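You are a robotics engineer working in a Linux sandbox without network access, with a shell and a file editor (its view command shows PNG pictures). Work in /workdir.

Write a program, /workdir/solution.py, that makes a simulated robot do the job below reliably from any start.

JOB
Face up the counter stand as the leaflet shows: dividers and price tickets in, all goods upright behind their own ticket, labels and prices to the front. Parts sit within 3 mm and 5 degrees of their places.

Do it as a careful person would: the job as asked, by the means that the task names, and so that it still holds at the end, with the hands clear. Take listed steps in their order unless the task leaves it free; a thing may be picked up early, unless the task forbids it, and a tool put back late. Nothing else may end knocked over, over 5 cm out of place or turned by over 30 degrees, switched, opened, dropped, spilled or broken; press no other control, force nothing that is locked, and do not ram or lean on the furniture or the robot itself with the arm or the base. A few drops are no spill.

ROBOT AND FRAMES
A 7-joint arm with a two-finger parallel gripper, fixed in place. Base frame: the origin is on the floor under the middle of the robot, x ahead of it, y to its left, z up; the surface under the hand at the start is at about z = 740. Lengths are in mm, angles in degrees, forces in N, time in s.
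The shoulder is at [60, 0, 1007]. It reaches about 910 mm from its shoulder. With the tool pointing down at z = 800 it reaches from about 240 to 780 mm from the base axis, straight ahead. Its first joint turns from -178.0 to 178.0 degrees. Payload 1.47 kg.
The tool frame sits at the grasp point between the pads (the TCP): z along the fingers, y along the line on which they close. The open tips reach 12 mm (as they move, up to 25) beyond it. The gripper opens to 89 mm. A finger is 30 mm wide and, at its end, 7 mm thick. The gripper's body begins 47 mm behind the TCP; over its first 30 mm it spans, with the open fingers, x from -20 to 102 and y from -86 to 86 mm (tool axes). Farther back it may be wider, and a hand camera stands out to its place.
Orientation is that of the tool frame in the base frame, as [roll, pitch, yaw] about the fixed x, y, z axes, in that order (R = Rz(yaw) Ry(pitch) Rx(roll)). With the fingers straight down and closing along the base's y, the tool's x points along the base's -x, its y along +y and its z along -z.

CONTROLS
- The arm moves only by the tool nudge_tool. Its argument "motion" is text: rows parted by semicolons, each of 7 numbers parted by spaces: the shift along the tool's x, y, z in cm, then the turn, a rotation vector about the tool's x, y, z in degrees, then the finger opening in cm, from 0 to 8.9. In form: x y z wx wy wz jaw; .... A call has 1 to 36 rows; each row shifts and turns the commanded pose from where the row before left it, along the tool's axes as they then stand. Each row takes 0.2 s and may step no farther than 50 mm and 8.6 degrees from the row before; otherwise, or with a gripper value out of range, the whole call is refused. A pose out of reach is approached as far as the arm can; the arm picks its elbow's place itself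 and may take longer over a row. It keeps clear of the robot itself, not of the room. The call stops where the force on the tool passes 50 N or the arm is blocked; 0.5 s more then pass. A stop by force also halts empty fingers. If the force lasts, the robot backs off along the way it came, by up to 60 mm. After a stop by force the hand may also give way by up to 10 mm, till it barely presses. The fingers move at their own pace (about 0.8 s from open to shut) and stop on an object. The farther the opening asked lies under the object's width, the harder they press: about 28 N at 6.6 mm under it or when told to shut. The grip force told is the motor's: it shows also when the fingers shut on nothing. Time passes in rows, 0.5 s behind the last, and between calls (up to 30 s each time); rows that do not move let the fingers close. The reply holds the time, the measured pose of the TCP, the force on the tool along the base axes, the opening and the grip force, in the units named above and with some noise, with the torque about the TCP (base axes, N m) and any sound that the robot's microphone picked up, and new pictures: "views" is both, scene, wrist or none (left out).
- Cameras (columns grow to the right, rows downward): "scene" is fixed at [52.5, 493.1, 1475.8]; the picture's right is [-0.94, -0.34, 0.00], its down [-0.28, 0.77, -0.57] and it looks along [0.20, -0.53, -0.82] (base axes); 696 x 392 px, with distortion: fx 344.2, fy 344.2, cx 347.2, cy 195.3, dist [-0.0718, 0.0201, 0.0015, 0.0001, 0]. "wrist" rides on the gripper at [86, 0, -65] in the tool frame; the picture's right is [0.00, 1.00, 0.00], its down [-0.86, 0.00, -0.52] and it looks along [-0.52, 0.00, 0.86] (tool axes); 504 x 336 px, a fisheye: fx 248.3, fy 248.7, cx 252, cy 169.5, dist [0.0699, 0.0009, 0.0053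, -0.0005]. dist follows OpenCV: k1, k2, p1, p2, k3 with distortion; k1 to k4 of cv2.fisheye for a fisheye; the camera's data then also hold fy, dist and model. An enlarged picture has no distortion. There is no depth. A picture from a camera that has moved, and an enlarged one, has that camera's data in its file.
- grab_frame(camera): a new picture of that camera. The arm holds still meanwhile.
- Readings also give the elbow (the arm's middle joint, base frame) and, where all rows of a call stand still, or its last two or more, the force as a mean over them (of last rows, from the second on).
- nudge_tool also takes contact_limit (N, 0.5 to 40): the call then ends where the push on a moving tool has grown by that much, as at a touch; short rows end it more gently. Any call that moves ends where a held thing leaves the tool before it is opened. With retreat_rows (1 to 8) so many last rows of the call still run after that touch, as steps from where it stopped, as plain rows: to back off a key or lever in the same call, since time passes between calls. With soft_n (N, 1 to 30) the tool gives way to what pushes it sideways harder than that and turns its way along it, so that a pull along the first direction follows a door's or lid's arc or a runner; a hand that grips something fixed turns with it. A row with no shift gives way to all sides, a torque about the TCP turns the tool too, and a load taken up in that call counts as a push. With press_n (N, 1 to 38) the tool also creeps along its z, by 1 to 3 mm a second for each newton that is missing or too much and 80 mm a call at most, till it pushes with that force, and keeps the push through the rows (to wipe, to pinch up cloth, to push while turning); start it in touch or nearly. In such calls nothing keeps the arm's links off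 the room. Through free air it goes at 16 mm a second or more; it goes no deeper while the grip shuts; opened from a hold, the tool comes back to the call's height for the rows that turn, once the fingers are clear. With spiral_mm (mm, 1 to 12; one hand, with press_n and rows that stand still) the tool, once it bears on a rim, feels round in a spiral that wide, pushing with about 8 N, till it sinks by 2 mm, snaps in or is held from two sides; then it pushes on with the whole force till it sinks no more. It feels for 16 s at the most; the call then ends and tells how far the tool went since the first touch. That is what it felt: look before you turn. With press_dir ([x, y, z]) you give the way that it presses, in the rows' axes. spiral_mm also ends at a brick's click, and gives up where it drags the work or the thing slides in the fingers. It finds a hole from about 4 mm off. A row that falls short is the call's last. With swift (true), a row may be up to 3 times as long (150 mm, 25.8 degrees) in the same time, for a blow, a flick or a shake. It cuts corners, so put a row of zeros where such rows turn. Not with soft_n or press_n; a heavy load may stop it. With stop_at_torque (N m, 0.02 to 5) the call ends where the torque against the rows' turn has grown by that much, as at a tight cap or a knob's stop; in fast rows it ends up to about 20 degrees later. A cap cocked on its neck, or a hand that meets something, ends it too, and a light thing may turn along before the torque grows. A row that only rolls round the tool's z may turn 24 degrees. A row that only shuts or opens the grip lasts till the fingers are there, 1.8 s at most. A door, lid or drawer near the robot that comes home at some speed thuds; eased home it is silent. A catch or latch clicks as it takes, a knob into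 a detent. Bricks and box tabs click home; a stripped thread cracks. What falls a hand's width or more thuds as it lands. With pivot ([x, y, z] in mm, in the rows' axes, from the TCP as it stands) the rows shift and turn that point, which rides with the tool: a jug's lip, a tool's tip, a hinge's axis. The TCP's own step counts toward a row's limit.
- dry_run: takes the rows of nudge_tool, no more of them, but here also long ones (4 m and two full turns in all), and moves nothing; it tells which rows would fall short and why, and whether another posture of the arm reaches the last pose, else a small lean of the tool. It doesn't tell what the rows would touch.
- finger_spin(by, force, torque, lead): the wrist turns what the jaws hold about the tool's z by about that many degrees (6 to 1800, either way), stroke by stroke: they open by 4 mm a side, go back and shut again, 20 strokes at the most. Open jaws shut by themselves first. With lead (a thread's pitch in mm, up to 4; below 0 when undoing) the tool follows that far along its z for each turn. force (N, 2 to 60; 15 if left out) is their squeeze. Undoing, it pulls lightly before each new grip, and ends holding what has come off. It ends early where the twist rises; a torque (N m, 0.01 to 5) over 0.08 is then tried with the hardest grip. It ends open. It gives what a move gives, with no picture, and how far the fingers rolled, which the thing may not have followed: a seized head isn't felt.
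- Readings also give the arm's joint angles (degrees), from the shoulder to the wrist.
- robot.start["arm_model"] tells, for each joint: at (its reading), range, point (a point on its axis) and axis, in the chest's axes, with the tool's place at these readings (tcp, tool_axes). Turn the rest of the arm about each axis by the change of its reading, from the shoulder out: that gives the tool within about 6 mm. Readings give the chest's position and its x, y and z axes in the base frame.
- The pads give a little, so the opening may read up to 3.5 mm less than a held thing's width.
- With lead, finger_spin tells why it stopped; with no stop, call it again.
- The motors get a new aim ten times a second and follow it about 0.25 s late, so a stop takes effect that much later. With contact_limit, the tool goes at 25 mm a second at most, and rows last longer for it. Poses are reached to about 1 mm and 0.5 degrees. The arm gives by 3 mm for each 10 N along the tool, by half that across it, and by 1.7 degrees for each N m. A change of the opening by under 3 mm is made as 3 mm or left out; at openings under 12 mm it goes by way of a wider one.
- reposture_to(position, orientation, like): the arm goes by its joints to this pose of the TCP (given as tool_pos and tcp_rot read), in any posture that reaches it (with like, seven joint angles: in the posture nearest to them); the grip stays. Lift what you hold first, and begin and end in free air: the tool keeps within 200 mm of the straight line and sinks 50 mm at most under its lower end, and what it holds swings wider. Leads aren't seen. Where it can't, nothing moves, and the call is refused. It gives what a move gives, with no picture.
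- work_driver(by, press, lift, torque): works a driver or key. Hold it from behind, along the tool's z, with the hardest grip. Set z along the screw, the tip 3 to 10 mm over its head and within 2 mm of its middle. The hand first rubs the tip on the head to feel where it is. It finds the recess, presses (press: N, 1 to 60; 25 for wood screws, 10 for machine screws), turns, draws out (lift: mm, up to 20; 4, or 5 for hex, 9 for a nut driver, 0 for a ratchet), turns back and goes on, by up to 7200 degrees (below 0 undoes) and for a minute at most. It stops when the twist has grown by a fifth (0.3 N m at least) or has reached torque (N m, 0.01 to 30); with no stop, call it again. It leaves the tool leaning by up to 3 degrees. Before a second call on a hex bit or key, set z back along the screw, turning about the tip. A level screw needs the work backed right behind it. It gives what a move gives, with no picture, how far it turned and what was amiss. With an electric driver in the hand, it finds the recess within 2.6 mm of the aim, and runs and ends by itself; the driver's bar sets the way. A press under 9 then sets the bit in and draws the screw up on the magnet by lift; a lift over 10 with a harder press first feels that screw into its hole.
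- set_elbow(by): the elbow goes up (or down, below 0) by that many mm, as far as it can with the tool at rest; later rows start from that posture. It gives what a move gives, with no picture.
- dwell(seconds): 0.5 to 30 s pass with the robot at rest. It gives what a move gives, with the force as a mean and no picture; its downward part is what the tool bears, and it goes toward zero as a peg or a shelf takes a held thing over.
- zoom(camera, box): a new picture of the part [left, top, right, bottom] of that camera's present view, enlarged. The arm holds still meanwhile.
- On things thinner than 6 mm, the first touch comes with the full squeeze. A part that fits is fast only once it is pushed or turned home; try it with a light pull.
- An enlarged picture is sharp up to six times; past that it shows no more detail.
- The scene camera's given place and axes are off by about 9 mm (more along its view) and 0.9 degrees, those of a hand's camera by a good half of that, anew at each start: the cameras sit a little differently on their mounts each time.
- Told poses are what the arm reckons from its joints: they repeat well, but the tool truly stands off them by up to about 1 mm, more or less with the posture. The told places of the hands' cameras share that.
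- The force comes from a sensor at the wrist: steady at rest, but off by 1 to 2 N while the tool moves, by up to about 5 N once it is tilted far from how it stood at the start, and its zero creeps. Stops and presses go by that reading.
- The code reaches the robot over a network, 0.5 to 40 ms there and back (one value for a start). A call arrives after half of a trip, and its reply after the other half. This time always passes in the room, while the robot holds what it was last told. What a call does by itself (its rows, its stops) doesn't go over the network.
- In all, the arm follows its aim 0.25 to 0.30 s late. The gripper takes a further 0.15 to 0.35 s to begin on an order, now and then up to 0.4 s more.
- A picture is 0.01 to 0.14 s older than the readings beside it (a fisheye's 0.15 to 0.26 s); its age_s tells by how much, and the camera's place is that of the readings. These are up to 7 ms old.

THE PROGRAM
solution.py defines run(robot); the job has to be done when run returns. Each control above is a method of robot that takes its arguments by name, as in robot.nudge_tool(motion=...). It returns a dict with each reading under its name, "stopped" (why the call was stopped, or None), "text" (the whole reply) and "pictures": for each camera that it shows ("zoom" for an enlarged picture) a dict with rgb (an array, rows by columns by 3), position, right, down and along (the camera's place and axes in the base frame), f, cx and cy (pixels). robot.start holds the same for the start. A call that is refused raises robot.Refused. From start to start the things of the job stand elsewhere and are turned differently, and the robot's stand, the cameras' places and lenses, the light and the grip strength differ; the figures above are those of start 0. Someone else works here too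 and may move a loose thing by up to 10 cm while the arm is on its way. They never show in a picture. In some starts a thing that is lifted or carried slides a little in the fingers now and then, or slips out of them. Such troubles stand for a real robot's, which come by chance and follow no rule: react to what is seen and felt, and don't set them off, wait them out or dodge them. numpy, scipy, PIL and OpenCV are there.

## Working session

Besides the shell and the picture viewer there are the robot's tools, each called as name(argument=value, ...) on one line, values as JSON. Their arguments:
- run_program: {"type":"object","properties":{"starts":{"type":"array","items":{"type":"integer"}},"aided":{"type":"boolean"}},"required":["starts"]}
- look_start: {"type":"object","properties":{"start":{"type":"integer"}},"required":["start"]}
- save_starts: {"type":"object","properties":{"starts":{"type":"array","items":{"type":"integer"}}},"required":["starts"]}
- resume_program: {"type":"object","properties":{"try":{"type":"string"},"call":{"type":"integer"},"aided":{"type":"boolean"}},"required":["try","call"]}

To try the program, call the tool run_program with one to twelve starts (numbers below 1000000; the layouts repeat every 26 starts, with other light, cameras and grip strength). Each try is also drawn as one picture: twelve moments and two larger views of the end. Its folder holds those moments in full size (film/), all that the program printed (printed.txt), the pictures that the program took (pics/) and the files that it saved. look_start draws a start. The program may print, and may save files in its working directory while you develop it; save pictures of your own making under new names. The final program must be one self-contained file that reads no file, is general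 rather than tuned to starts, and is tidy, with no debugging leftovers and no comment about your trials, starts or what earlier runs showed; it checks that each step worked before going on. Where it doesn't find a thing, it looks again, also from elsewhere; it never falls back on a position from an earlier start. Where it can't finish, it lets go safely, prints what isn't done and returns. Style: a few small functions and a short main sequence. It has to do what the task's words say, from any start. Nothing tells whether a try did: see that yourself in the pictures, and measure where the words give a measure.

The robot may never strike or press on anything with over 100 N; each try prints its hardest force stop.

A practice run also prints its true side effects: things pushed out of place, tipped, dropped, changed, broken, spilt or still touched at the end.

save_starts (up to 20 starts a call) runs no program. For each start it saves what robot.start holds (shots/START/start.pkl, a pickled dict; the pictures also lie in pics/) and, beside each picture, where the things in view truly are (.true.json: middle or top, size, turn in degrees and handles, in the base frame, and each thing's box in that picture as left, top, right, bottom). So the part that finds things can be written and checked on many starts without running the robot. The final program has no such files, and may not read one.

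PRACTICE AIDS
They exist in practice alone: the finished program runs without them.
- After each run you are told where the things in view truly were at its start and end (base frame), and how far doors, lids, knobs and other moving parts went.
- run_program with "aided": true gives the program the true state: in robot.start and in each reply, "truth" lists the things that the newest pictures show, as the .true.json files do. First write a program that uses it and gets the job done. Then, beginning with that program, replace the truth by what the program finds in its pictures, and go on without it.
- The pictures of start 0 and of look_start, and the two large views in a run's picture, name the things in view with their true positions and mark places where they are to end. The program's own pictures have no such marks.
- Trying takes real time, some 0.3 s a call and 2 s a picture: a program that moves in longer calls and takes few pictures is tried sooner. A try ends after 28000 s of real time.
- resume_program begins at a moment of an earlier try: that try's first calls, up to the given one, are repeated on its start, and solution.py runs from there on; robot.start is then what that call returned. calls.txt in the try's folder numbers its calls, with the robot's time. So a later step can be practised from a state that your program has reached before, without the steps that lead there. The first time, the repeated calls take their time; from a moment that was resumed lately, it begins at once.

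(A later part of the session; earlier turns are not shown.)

```bash
cd /workdir; wc -l dev/src/*.py; cat dev/src/a_geom.py dev/src/b_view.py dev/src/c_arm.py
```

```text
  164 dev/src/a_geom.py
  189 dev/src/b_view.py
  222 dev/src/c_arm.py
  203 dev/src/d_kinds.py
  229 dev/src/e_find.py
  139 dev/src/f_move.py
   98 dev/src/g_survey.py
  275 dev/src/h_hand.py
  183 dev/src/i_job.py
 1702 total
"""Faces up a counter stand as its leaflet shows: dividers, price tickets, the back row, then the front row.

All things are found and measured with the hand's camera, by laying models of them on the edges in its pictures.
Poses are 4 x 4 matrices in the base frame, in millimetres; angles are in degrees. The main sequence is `run`.
"""
import collections
import contextlib
import copy
import dataclasses
import functools
import itertools

import cv2
import numpy as np
from scipy import ndimage, optimize, spatial
from scipy.spatial.transform import Rotation

# ---------------------------------------------------------------- geometry

X, Y, Z = np.eye(3)
inverse = np.linalg.inv


def unit(v):
    v = np.asarray(v, float)
    return v / np.maximum(np.linalg.norm(v, axis=-1, keepdims=True), 1e-9)


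def frame(origin=(0, 0, 0), axes=None):
    pose = np.eye(4)
    pose[:3, 3] = origin
    if axes is not None:
        pose[:3, :3] = axes
    return pose


def turn(axis, degrees):
    return frame(axes=cv2.Rodrigues(np.radians(degrees) * np.asarray(axis, float))[0])


def flat(x, y, z, yaw):
    return frame((x, y, z)) @ turn(Z, yaw)


def small(step):
    """The pose for a shift (mm) and a rotation vector (degrees)."""
    return frame(step[:3], cv2.Rodrigues(np.radians(step[3:6]))[0])


def step_between(a, b):
    """The shift and rotation vector, in the axes of pose a, that lead to pose b."""
    change = inverse(a) @ b
    return np.r_[change[:3, 3], Rotation.from_matrix(change[:3, :3]).as_rotvec(degrees=True)]


def apart(a, b):
    """Distance (mm) and angle (degrees) between two poses."""
    step = step_between(a, b)
    return np.linalg.norm(step[:3]), np.linalg.norm(step[3:])


def put(pose, points):
    """Points given in a pose's axes, in the axes that the pose is given in."""
    return np.asarray(points, float) @ pose[:3, :3].T + pose[:3, 3]


def put_each(poses, points):
    return points @ poses[:, :3, :3].transpose(0, 2, 1) + poses[:, None, :3, 3]


def heading(vector):
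    return np.degrees(np.arctan2(vector[1], vector[0]))


def toward(degrees):
    angle = np.radians(degrees)
    return np.stack([np.cos(angle), np.sin(angle), 0 * angle], -1)


def wrap(degrees):
    return (degrees + 180) % 360 - 180


def grid(*axes):
    return np.stack(np.meshgrid(*axes, indexing="ij"), -1).reshape(-1, len(axes)).astype(float)


def row_of_points(a, b, *extras):
    """Rows for points from a to b: the place, the direction from a to b, and the extras."""
    a, b = np.asarray(a, float), np.asarray(b, float)
    length = np.linalg.norm(b - a)
    count = int(np.clip(length ** 0.7, 1 if length < 2.7 else 5, 24))
    points = a + np.outer((np.arange(count) + 0.75) / (count + 0.5), b - a)
    return np.c_[points, np.tile(np.concatenate([unit(b - a), *extras]), (count, 1))]


class Solid:
    """A convex body, given by its corners."""

    def __init__(self, corners):
        hull = spatial.ConvexHull(np.asarray(corners, float))
        self.triangles = hull.points[hull.simplices]
        self.planes = np.unique(hull.equations.round(5), axis=0)
        self.hull = hull

    def rims(self):
        """Rows for points along the edges: place, direction, and the normals of the two faces that meet."""
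        rows, normals = [], self.hull.equations[:, :3]
        for face, (corners, neighbours) in enumerate(zip(self.triangles, self.hull.neighbors)):
            for k, other in enumerate(neighbours):
                if other > face and normals[face] @ normals[other] < 0.9999:
                    rows.append(row_of_points(corners[k - 1], corners[k - 2], normals[face], normals[other]))
        return np.concatenate(rows)

    @functools.cache
    def skin(self, spacing):
        """Points spread over the surface."""
        points = []
        for corners in self.triangles:
            steps = int(np.ptp(corners, axis=0).max() / spacing * 1.5) + 1
            mix = grid(range(steps + 1), range(steps + 1)) / steps
            points.append(np.c_[mix, 1 - mix.sum(1)][mix.sum(1) < 1.001] @ corners)
        points = np.concatenate([self.triangles.reshape(-1, 3)] + points)
        return points[np.unique((points / spacing).round(), axis=0, return_index=True)[1]]

    def depth(self, points):
        """How far the points lie outside of the body (below zero: inside)."""
        return (points @ self.planes[:, :3].T + self.planes[:, 3]).max(-1)

    def hides(self, points, eye, grow):
        """Whether the body, grown by a margin, stands between each point and the eye."""
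        start = points @ self.planes[:, :3].T + self.planes[:, 3] - grow
        end = self.planes[:, :3] @ eye + self.planes[:, 3] - grow
        cross = start / np.where(np.abs(start - end) < 1e-9, 1e-9, start - end)
        enter = np.where((start > 0) & (end <= 0), cross, 0).max(1)
        leave = np.where((start <= 0) & (end > 0), cross, 1).min(1)
        return (enter < leave) & ~((start > 0) & (end > 0)).any(1)


def box(xs, ys, zs):
    return Solid(grid(xs, ys, zs))


def slab(xs, outline):
    """A prism along x with an outline of (y, z) corners."""
    return Solid([(x, y, z) for x in xs for y, z in outline])


def lathe(outline, step=20):
    """A convex body of revolution about z with an outline of (radius, z) corners."""
    return Solid([r * way + z * Z for r, z in outline for way in toward(np.arange(0, 360, step))])


def clearance(points, bodies):
    """For each set of points, its least distance (up to 40 mm) from the (pose, solids) bodies."""
    least = np.full(points.shape[:-1], 40.0)
    for pose, solids in bodies:
        local = put(inverse(pose), points)
        corners = np.concatenate([solid.triangles.reshape(-1, 3) for solid in solids])
        near = ((local > corners.min(0) - 40) & (local < corners.max(0) + 40)).all(-1)
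        for solid in solids if near.any() else ():
            least[near] = np.minimum(least[near], solid.depth(local[near]))
    return least.min(-1)
# ---------------------------------------------------------------- pictures

CAMERA = frame((86.2, -0.2, -64.4), np.c_[Y, unit((-0.8558, 0, -0.5173)), unit((-0.5173, 0, 0.8558))])


class View:
    """A picture of the hand's camera. `told` is the camera's pose as the robot reports it."""

    def __init__(self, picture, mount, gap):
        rgb = picture["rgb"].astype(np.float32)
        self.log = np.log(cv2.GaussianBlur(rgb, (0, 0), 0.7) + 0.06 * rgb.mean() + 1)
        self.size = np.array(rgb.shape[1::-1])
        self.f = np.array([picture["f"], picture.get("fy", picture["f"])])
        self.centre = np.array([picture["cx"], picture["cy"]])
        self.dist = picture.get("dist")
        axes = Rotation.from_matrix(np.c_[picture["right"], picture["down"], picture["along"]])
        self.told = frame(picture["position"], axes.as_matrix())
        self.tool = self.told @ inverse(CAMERA)
        self.camera = self.told @ mount
        self.gap = gap

    @property
    def eye(self):
        return self.camera[:3, 3]

    def standing_out(self):
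        """For each pixel, from 0 to 1, how much it differs from its wider surroundings."""
        around = cv2.medianBlur(np.clip(self.log * 45, 0, 255).astype(np.uint8), 2 * int(min(self.f[0] / 7, 120)) + 1)
        return np.clip(np.linalg.norm(self.log - around / 45, axis=2) / 0.25, 0, 1)

    def pixels(self, points, camera=None):
        local = put(inverse(self.camera if camera is None else camera), points)
        if self.dist is None:
            return local[..., :2] / np.maximum(local[..., 2:], 1e-3) * self.f + self.centre
        radius = np.linalg.norm(local[..., :2], axis=-1, keepdims=True) + 1e-9
        angle = np.minimum(np.arctan2(radius, local[..., 2:]), 1.6)
        bent = angle * np.polyval([*self.dist[::-1], 1], angle ** 2)
        return local[..., :2] / radius * bent * self.f + self.centre

    def inside(self, pixels, border=2):
        return ((pixels >= border) & (pixels <= self.size - 1 - border)).all(-1)

    def px_per_mm(self, points):
        return self.f[0] / np.linalg.norm(points - self.eye, axis=-1)


def sample(image, pixels):
    """The image's values at an array of pixel positions."""
    rows = pixels.reshape(-1, 2).astype(np.float32)
    padded = np.zeros((-(-len(rows) // 1024) * 1024 or 1024, 2), np.float32)
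    padded[:len(rows)] = rows
    values = cv2.remap(image, padded.reshape(-1, 1024, 2), None, cv2.INTER_LINEAR,
                       borderMode=cv2.BORDER_REPLICATE)
    return values.reshape(len(padded), -1)[:len(rows)].reshape(pixels.shape[:-1] + image.shape[2:])


def hidden(points, eye, bodies, grow):
    """Which points are out of sight behind any of the (pose, solids) bodies."""
    near = points + unit(eye - points) * 0.7
    out = np.zeros(len(points), bool)
    for pose, solids in bodies:
        back = inverse(pose)
        local, local_eye = put(back, near), put(back, eye)
        for solid in solids:
            out |= solid.hides(local, local_eye, grow)
    return out


# ---------------------------------------------------------------- fitting models to edges
# An edge point is a row of 12 numbers: its place, the edge's direction, a direction across the edge,
# and how the colour changes that way (zeros where any change will do).

ANY, LIGHTER, DARKER = np.zeros(3), np.ones(3), -np.ones(3)


def edge(a, b, across, change):
    return row_of_points(a, b, across, unit(change))


def outline(solid, eye, change, creases=True):
    """The edges that a convex solid shows; `change` is the colour's change outward at its silhouette."""
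    rims = solid.rims
    first, second = ((unit(eye - rims[:, :3]) * rims[:, k:k + 3]).sum(1) > 0.07 for k in (6, 9))
    sharp = creases & ((rims[:, 6:9] * rims[:, 9:]).sum(1) < 0.7)
    rows = np.c_[rims[:, :6], unit(rims[:, 6:9] + rims[:, 9:]), np.outer(first != second, unit(change))]
    return rows[(first != second) | (first & sharp)]


def moved(pose, edges):
    return np.c_[put(pose, edges[:, :3]), edges[:, 3:6] @ pose[:3, :3].T, edges[:, 6:9] @ pose[:3, :3].T, edges[:, 9:]]


def mirrored(edges):
    return np.r_[edges, edges * np.r_[np.tile([-1, 1, 1], 3), np.ones(3)]]


def edge_strength(view, pixels, normal, offsets, change):
    """How strongly the picture shows each edge at offsets (pixels) along its normal."""
    line = pixels[:, None] + offsets[..., None] * normal[:, None]
    along = normal[:, None, ::-1] * (1, -1)
    half = np.maximum(offsets[:, 1] - offsets[:, 0], 1.0)[:, None, None] * normal[:, None]
    slope = np.mean([sample(view.log, line + half + k * along) - sample(view.log, line - half + k * along)
                     for k in (-3, -1, 1, 3)], 0)
    signed = np.where(change.any(1)[:, None], (slope * change[:, None]).sum(2), np.inf)
    return np.minimum(2 * signed, np.linalg.norm(slope, axis=2)) * view.inside(line, 3)


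def probe(view, edges, pose, nudged, reach, count=41):
    """Look across the edges, `reach` mm each way.

    Returns for each edge point the offsets looked at (mm), the edge's strength there,
    and how far the edge shifts when the pose changes to each of the nudged ones."""
    points = put(pose, edges[:, :3])
    pixels, scale = view.pixels(points), view.px_per_mm(points)[:, None]
    normal = unit(view.pixels(put(pose, edges[:, :3] + 0.2 * edges[:, 3:6])) - pixels)[:, ::-1] * (1, -1)
    across = view.pixels(put(pose, edges[:, :3] + 0.2 * edges[:, 6:9])) - pixels
    normal *= np.where((normal * across).sum(1) < 0, -1, 1)[:, None]
    offsets = np.maximum(reach, 2.7 / scale) * np.linspace(-1, 1, count)
    shifts = ((view.pixels(put_each(nudged, edges[:, :3])) - pixels) * normal).sum(2).T / scale
    return offsets, edge_strength(view, pixels, normal, offsets * scale, edges[:, 9:]), shifts


def merits(offsets, strength, shifts):
    """For each edge point and each of its shifts, how well the picture shows an edge there."""
    merit = ndimage.maximum_filter1d(np.sqrt(np.clip(strength - 0.03, 0, 0.3)), 3, axis=1)
    merit = np.pad(ndimage.gaussian_filter1d(merit, 1.0, axis=1), ((0, 0), (1, 1)), "mean")
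    index = (shifts / offsets[:, -1:] + 1) * (offsets.shape[1] // 2) + 1.5
    return np.take_along_axis(merit, np.clip(index, 0, offsets.shape[1] + 1).astype(int), 1)


def vote(offsets, strength, slopes, spread, reach):
    """Of many steps tried, the one that lays the most edges on edges of the picture."""
    sizes = np.minimum(spread, 0.8 * reach / (np.percentile(np.abs(slopes), 80, axis=0) + 1e-6))
    tries = np.random.default_rng(0).uniform(-1, 1, (5000, len(sizes)))
    some = slice(None, None, len(slopes) // 400 + 1)
    merit = merits(offsets[some], strength[some], slopes[some] @ (tries * sizes).T).mean(0)
    return sizes * tries[(merit * (1 - 0.1 * (tries ** 2).mean(1))).argmax()]


def peaks(offsets, strength):
    """The offset of the likeliest edge in each row, and a weight from 0 to 1."""
    inner = strength[:, 1:-1]
    tops = (inner >= strength[:, :-2]) & (inner > strength[:, 2:]) & (inner > 0.04)
    merit = tops * np.sqrt(np.abs(inner)) * (1 - 0.5 * np.linspace(-1, 1, inner.shape[1]) ** 2)
    rows, best = np.arange(len(inner)), merit.argmax(1) + 1
    before, here, after = (strength[rows, best + k] for k in (-1, 0, 1))
    between = np.clip(0.5 * (before - after) / np.minimum(before + after - 2 * here, -1e-6), -0.5, 0.5)
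    return offsets[rows, best] + between * offsets[:, -1] / 20, np.clip(here / 0.2, 0, 1) * tops.any(1)


def settle(miss, weight, slopes, state, spread, scale):
    """The step that best takes up the misses (mm), and what is left of them. Outliers count for little.

    Blur makes all things look a little thicker or thinner, which is solved for on the side."""
    slopes, state, spread = np.c_[slopes, scale], np.r_[state, 0], np.r_[spread, 2]
    trust = min(1.0, 100 / max(weight.sum(), 1)) / np.maximum(scale, 0.3) ** 2
    step = np.zeros(len(state))
    for _ in range(6):
        pull = trust * weight / (1 + ((miss - slopes @ step) / scale) ** 2)
        normal = slopes.T @ (slopes * pull[:, None]) + np.diag((spread / 2) ** -2.0)
        step = np.linalg.solve(normal, slopes.T @ (pull * miss) - state / (spread / 2) ** 2)
    return step[:-1], miss - slopes @ step


def align(edges_in, views, poses_for, spread, reach):
    """Fit unknowns, each within about its spread, so that a model's edges lie on those of the pictures.

    poses_for(unknowns) gives the model's pose for each view and edges_in(view, pose) its edges in sight.
    The first three unknowns are a shift. Returns them all, and the support: the share of the edges
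    that bear the shift out, along its worst axis."""
    spread, state = np.asarray(spread, float), np.zeros(len(spread))
    for reach in [r for r in (reach, reach / 2.5) if r > 2.5] + [2.5, 1.5, 1.0, 0.8]:
        nudged = np.array([poses_for(state + 0.01 * d) for d in np.eye(len(state))])
        probes = [probe(view, edges, pose, nudged[:, i], reach)
                  for i, (view, pose) in enumerate(zip(views, poses_for(state)))
                  if len(edges := edges_in(view, pose))]
        if sum(len(found[0]) for found in probes) < 12:
            return state, 0.0
        offsets, strength, shifts = map(np.concatenate, zip(*probes))
        miss, weight = peaks(offsets, strength)
        if reach > 2.5:
            state = state + vote(offsets, strength, shifts / 0.01, spread, reach)
        else:
            step, miss = settle(miss, weight, shifts / 0.01, state, spread, offsets[:, -1] / 4)
            state = state + step
    found = (weight > 0.25) & (np.abs(miss) < offsets[:, -1] * 0.45)
    bearing = (shifts[:, :3 if spread[2] > 2.9 else 2] / 0.01) ** 2 + 6 / len(found)
    return state, (found @ bearing / bearing.sum(0)).min()
# ---------------------------------------------------------------- the arm

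OPEN = 89.0
MAST = (-100, 180)  # The robot's own camera mast stands behind its shoulder.
HAND_BODY = [Solid(np.r_[grid((-22, 22), (-53, 53), [-47]), grid((-36, 36), (-53, 53), (-90, -150))]),
             box((-62, -30), (-25, 25), (-133, -82)),
             lathe([(50, -150), (50, -300)]),
             Solid(np.r_[grid((77, 102), (-15, 15), [-52]), grid((75, 118), (-15, 15), (-75, -110))]),
             box((30, 90), (-6, 6), (-150, -95))]


class Trouble(Exception):
    """A step did not work out; the job goes on from a new look at things."""


class Lost(Trouble):
    """A thing is not where it was thought to be."""

    def __init__(self, thing):
        super().__init__(f"the {thing.kind.name} is not where it was")
        self.thing = thing


class Missing(Trouble):
    """A thing was looked for everywhere in vain."""


class TooFar(Trouble):
    """A place in the stand is beyond the arm's reach."""


def tip_reach(gap):
    """How far the finger tips reach beyond the TCP at this opening."""
    return np.sqrt(55 ** 2 - (gap / 2 - 10) ** 2) - 29.8


@functools.cache
def fingers(gap):
    """The fingers and their links at an opening, in the tool's axes."""
    pad, tip = gap / 2, tip_reach(gap)
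    elbow = (53 + 0.4 * gap, -36 - 0.0042 * gap ** 2)
    outlines = [(15.5, [(pad, tip), (pad + 7, tip), (pad + 7, tip - 40), (pad, tip - 40)]),
                (12, [(pad + 7, tip - 8), (pad + 14, tip - 8), (pad + 17, tip - 55), (pad + 3, tip - 55)]),
                (15, [(pad + 17, tip - 44), elbow, (elbow[0], elbow[1] - 14), (20, -60), (pad + 3, tip - 44)])]
    return [slab((-half, half), [(side * y, z) for y, z in outline]) for half, outline in outlines for side in (1, -1)]


@functools.cache
def hand_points(gap):
    return np.concatenate([s.skin(7) for s in fingers(gap)] + [s.skin(16) for s in HAND_BODY])


def hand_pose(position, camera_side, lean=0.0):
    """The fingers point down, the camera is toward the heading `camera_side`, and the hand leans that way."""
    return flat(*position, camera_side) @ turn(X, 180) @ turn(Y, -lean)


def look_pose(target, camera_side, lean, distance):
    """The tool's pose that has the camera look at a point, over the fingers, from a distance."""
    pose = hand_pose((0, 0, 0), camera_side, lean)
    return frame(target - put(pose @ CAMERA, unit((0, -0.12, 1)) * distance)) @ pose


class Kinematics:
    """Forward and inverse kinematics for many postures at once; angles in degrees."""

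    def __init__(self, start):
        model, chest = start["arm_model"], np.array(start["chest axes"])
        self.rest, self.limits = np.array(model["at"]), np.array(model["range"])
        self.points = np.array(model["point"]) @ chest + start["chest position"]
        self.axes = unit(np.array(model["axis"]) @ chest)
        self.tool = measured_pose(start)
        self.shoulder = self.points[1]

    def forward(self, joints):
        """The tool's poses, and a point on each joint's axis with its direction."""
        pose = np.tile(np.eye(4), (len(joints), 1, 1))
        points, axes = [], []
        for point, axis, angle in zip(self.points, self.axes, np.radians(joints - self.rest).T):
            points.append(pose[:, :3, :3] @ point + pose[:, :3, 3])
            axes.append(pose[:, :3, :3] @ axis)
            link = np.tile(np.eye(4), (len(joints), 1, 1))
            link[:, :3, :3] = Rotation.from_rotvec(np.outer(angle, axis)).as_matrix()
            link[:, :3, 3] = point - link[:, :3, :3] @ point
            pose = pose @ link
        return pose @ self.tool, np.stack(points, 1), np.stack(axes, 1)

    def elbow_room(self, joints):
        """How far the elbow keeps from the mast."""
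        return np.linalg.norm(self.forward(joints)[1][:, 2:4, :2] - MAST, axis=2).min(1) - 82

    def solve(self, goals, near=None):
        """Elbow-up postures for the goals (reached from `near`, if given), and which of them are usable."""
        goals = np.asarray(goals).reshape(-1, 4, 4)
        joints = np.tile([0.0, 10, 0, 100, 0, 70, 0], (len(goals), 1))
        joints[:, 0] = heading((goals[:, :3, 3] - self.shoulder).T)
        joints[:, 6] = wrap(joints[:, 0] - heading(goals[:, :3, 1].T) - 90)
        if near is not None:
            joints[:] = near
        for count in range(36):
            poses, points, axes = self.forward(joints)
            twist = Rotation.from_matrix(goals[:, :3, :3] @ poses[:, :3, :3].transpose(0, 2, 1)).as_rotvec()
            miss = np.c_[(goals[:, :3, 3] - poses[:, :3, 3]) / 300, twist]
            slopes = np.concatenate([np.cross(axes, poses[:, None, :3, 3] - points) / 300, axes], 2)
            liking = np.zeros_like(joints)
            if near is None and count < 30:
                liking[:, 2] = -0.25 * joints[:, 2]
                liking[:, 6] = -2.0 * (count > 8) * (joints[:, 6] - np.clip(joints[:, 6], -150, 150))
            wanted = miss - np.einsum("nji,nj->ni", slopes, np.radians(liking))
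            gain = np.linalg.solve(slopes.transpose(0, 2, 1) @ slopes + 1e-3 * np.eye(6), wanted[..., None])
            step = liking + np.degrees(slopes @ gain)[..., 0]
            joints += step * np.minimum(1, 25 / (np.abs(step).max(1, keepdims=True) + 1e-9))
            joints[:, 3] = np.maximum(joints[:, 3], 30)
            if near is None:
                joints[:, 6] = wrap(joints[:, 6])
        free = ((joints > self.limits[:, 0] + 3) & (joints < self.limits[:, 1] - 3)).all(1)
        steady = (joints[:, 3] > 32) & (np.abs(joints[:, 5]) > 12)
        return joints, free & steady & (np.abs(miss).max(1) < 2e-3) & (self.elbow_room(joints) > 12)


def strain(joints):
    """How awkward postures are: a swung-out elbow, a stretched arm, or a wrist near its stops."""
    return (np.abs(joints[:, 2]) / 30 + np.maximum(np.abs(joints[:, 6]) - 150, 0) / 15
            + np.where(joints[:, 3] > 36, np.maximum(55 - joints[:, 3], 0) / 12, np.inf)
            + np.maximum(joints[:, 3] - 155, 0) / 10
            + np.maximum(30 - joints[:, 5], 0) / 10 + np.maximum(np.abs(joints[:, 4]) - 90, 0) / 30)


def tall(joints):
    """A posture near this one with the tool high and the upper arm upright, so that the elbow passes the mast."""
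    return joints[0] + joints[2], 0, 0, 100, 0, 80, joints[6]


def measured_pose(reading):
    return frame(reading["tool_pos"], Rotation.from_euler("xyz", reading["tcp_rot"], degrees=True).as_matrix())


class Arm:
    """Moves the tool and takes pictures."""

    def __init__(self, robot):
        self.robot, self.reading = robot, robot.start
        self.kinematics = Kinematics(robot.start)
        self.jaw = OPEN
        self.mount = np.eye(4)
        self.wide = View(robot.start["pictures"]["wrist"], self.mount, self.gap)

    @property
    def pose(self):
        return measured_pose(self.reading)

    @property
    def gap(self):
        return round(self.reading["finger_gap"])

    @property
    def joints(self):
        return np.array(self.reading["joint angles"])

    @property
    def force(self):
        return np.array(self.reading["wrist_force"])

    def call(self, control, **arguments):
        try:
            return getattr(self.robot, control)(**arguments)
        except self.robot.Refused as refusal:
            raise Trouble(f"the robot refused {control}: {refusal}") from refusal

    def send(self, steps, **options):
        """Run steps (mm and degrees, in the tool's axes), then let the arm come to rest."""
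        steps = list(steps) + [np.zeros(6)] * 2
        for first in range(0, len(steps), 36):
            rows = [np.r_[step[:3] / 10, step[3:], self.jaw / 10] for step in steps[first:first + 36]]
            motion = "; ".join(" ".join(f"{value:.4f}" for value in row) for row in rows)
            self.reading = self.call("nudge_tool", motion=motion, **options)
            if self.reading["stopped"]:
                return False
        return True

    def glide(self, *goals, stride=25.0, **options):
        """Go straight from pose to pose, `stride` mm a row. Returns whether nothing stopped the move."""
        stations = [self.pose]
        for goal in goals:
            start, whole = stations[-1], step_between(stations[-1], goal)
            count = int(max(np.linalg.norm(whole[:3]) / stride, np.linalg.norm(whole[3:]) / 6)) + 1
            stations += [start @ small(whole * k / count) for k in range(1, count + 1)]
        return self.send([step_between(a, b) for a, b in itertools.pairwise(stations)], **options)

    def set_jaw(self, opening):
        self.jaw = float(np.clip(opening, 0, OPEN))
        self.send([np.zeros(6)] * (3 + int(abs(self.jaw - self.gap) / 25)))

    def swing(self, joints, leg=50.0):
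        """Go by the joints to a posture, in legs of so many degrees, or shorter ones where these are refused."""
        start = self.joints
        legs = int((np.abs(joints - start) * (1, 1, 1, 1, 1, 1, 0.62)).max() / leg) + 1
        for posture in np.linspace(start, joints, legs + 1)[1:]:
            goal = self.kinematics.forward(posture[None])[0][0]
            orientation = Rotation.from_matrix(goal[:3, :3]).as_euler("xyz", degrees=True)
            try:
                self.reading = self.call("reposture_to", position=goal[:3, 3].tolist(),
                                         orientation=orientation.tolist(), like=posture.tolist())
            except Trouble:
                if leg < 10:
                    raise
                return self.swing(joints, leg / 2.5)
            self.check()

    def check(self):
        if self.reading["stopped"]:
            raise Trouble(f"a move was stopped: {self.reading['stopped']}")

    def snap(self, points=None):
        """A picture of the whole view, or an enlarged one of the part that holds these points."""
        if points is None:
            return View(self.call("grab_frame", camera="wrist")["pictures"]["wrist"], self.mount, self.gap)
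        pixels = self.wide.pixels(points, self.pose @ CAMERA @ self.mount)
        size = self.wide.size
        low, high = np.clip(pixels.min(0) - 6, 0, size - 40), np.clip(pixels.max(0) + 6, 40, size)
        corners = np.r_[low, np.maximum(high, low + 40)].astype(int).tolist()
        return View(self.call("zoom", camera="wrist", box=corners)["pictures"]["zoom"], self.mount, self.gap)
```

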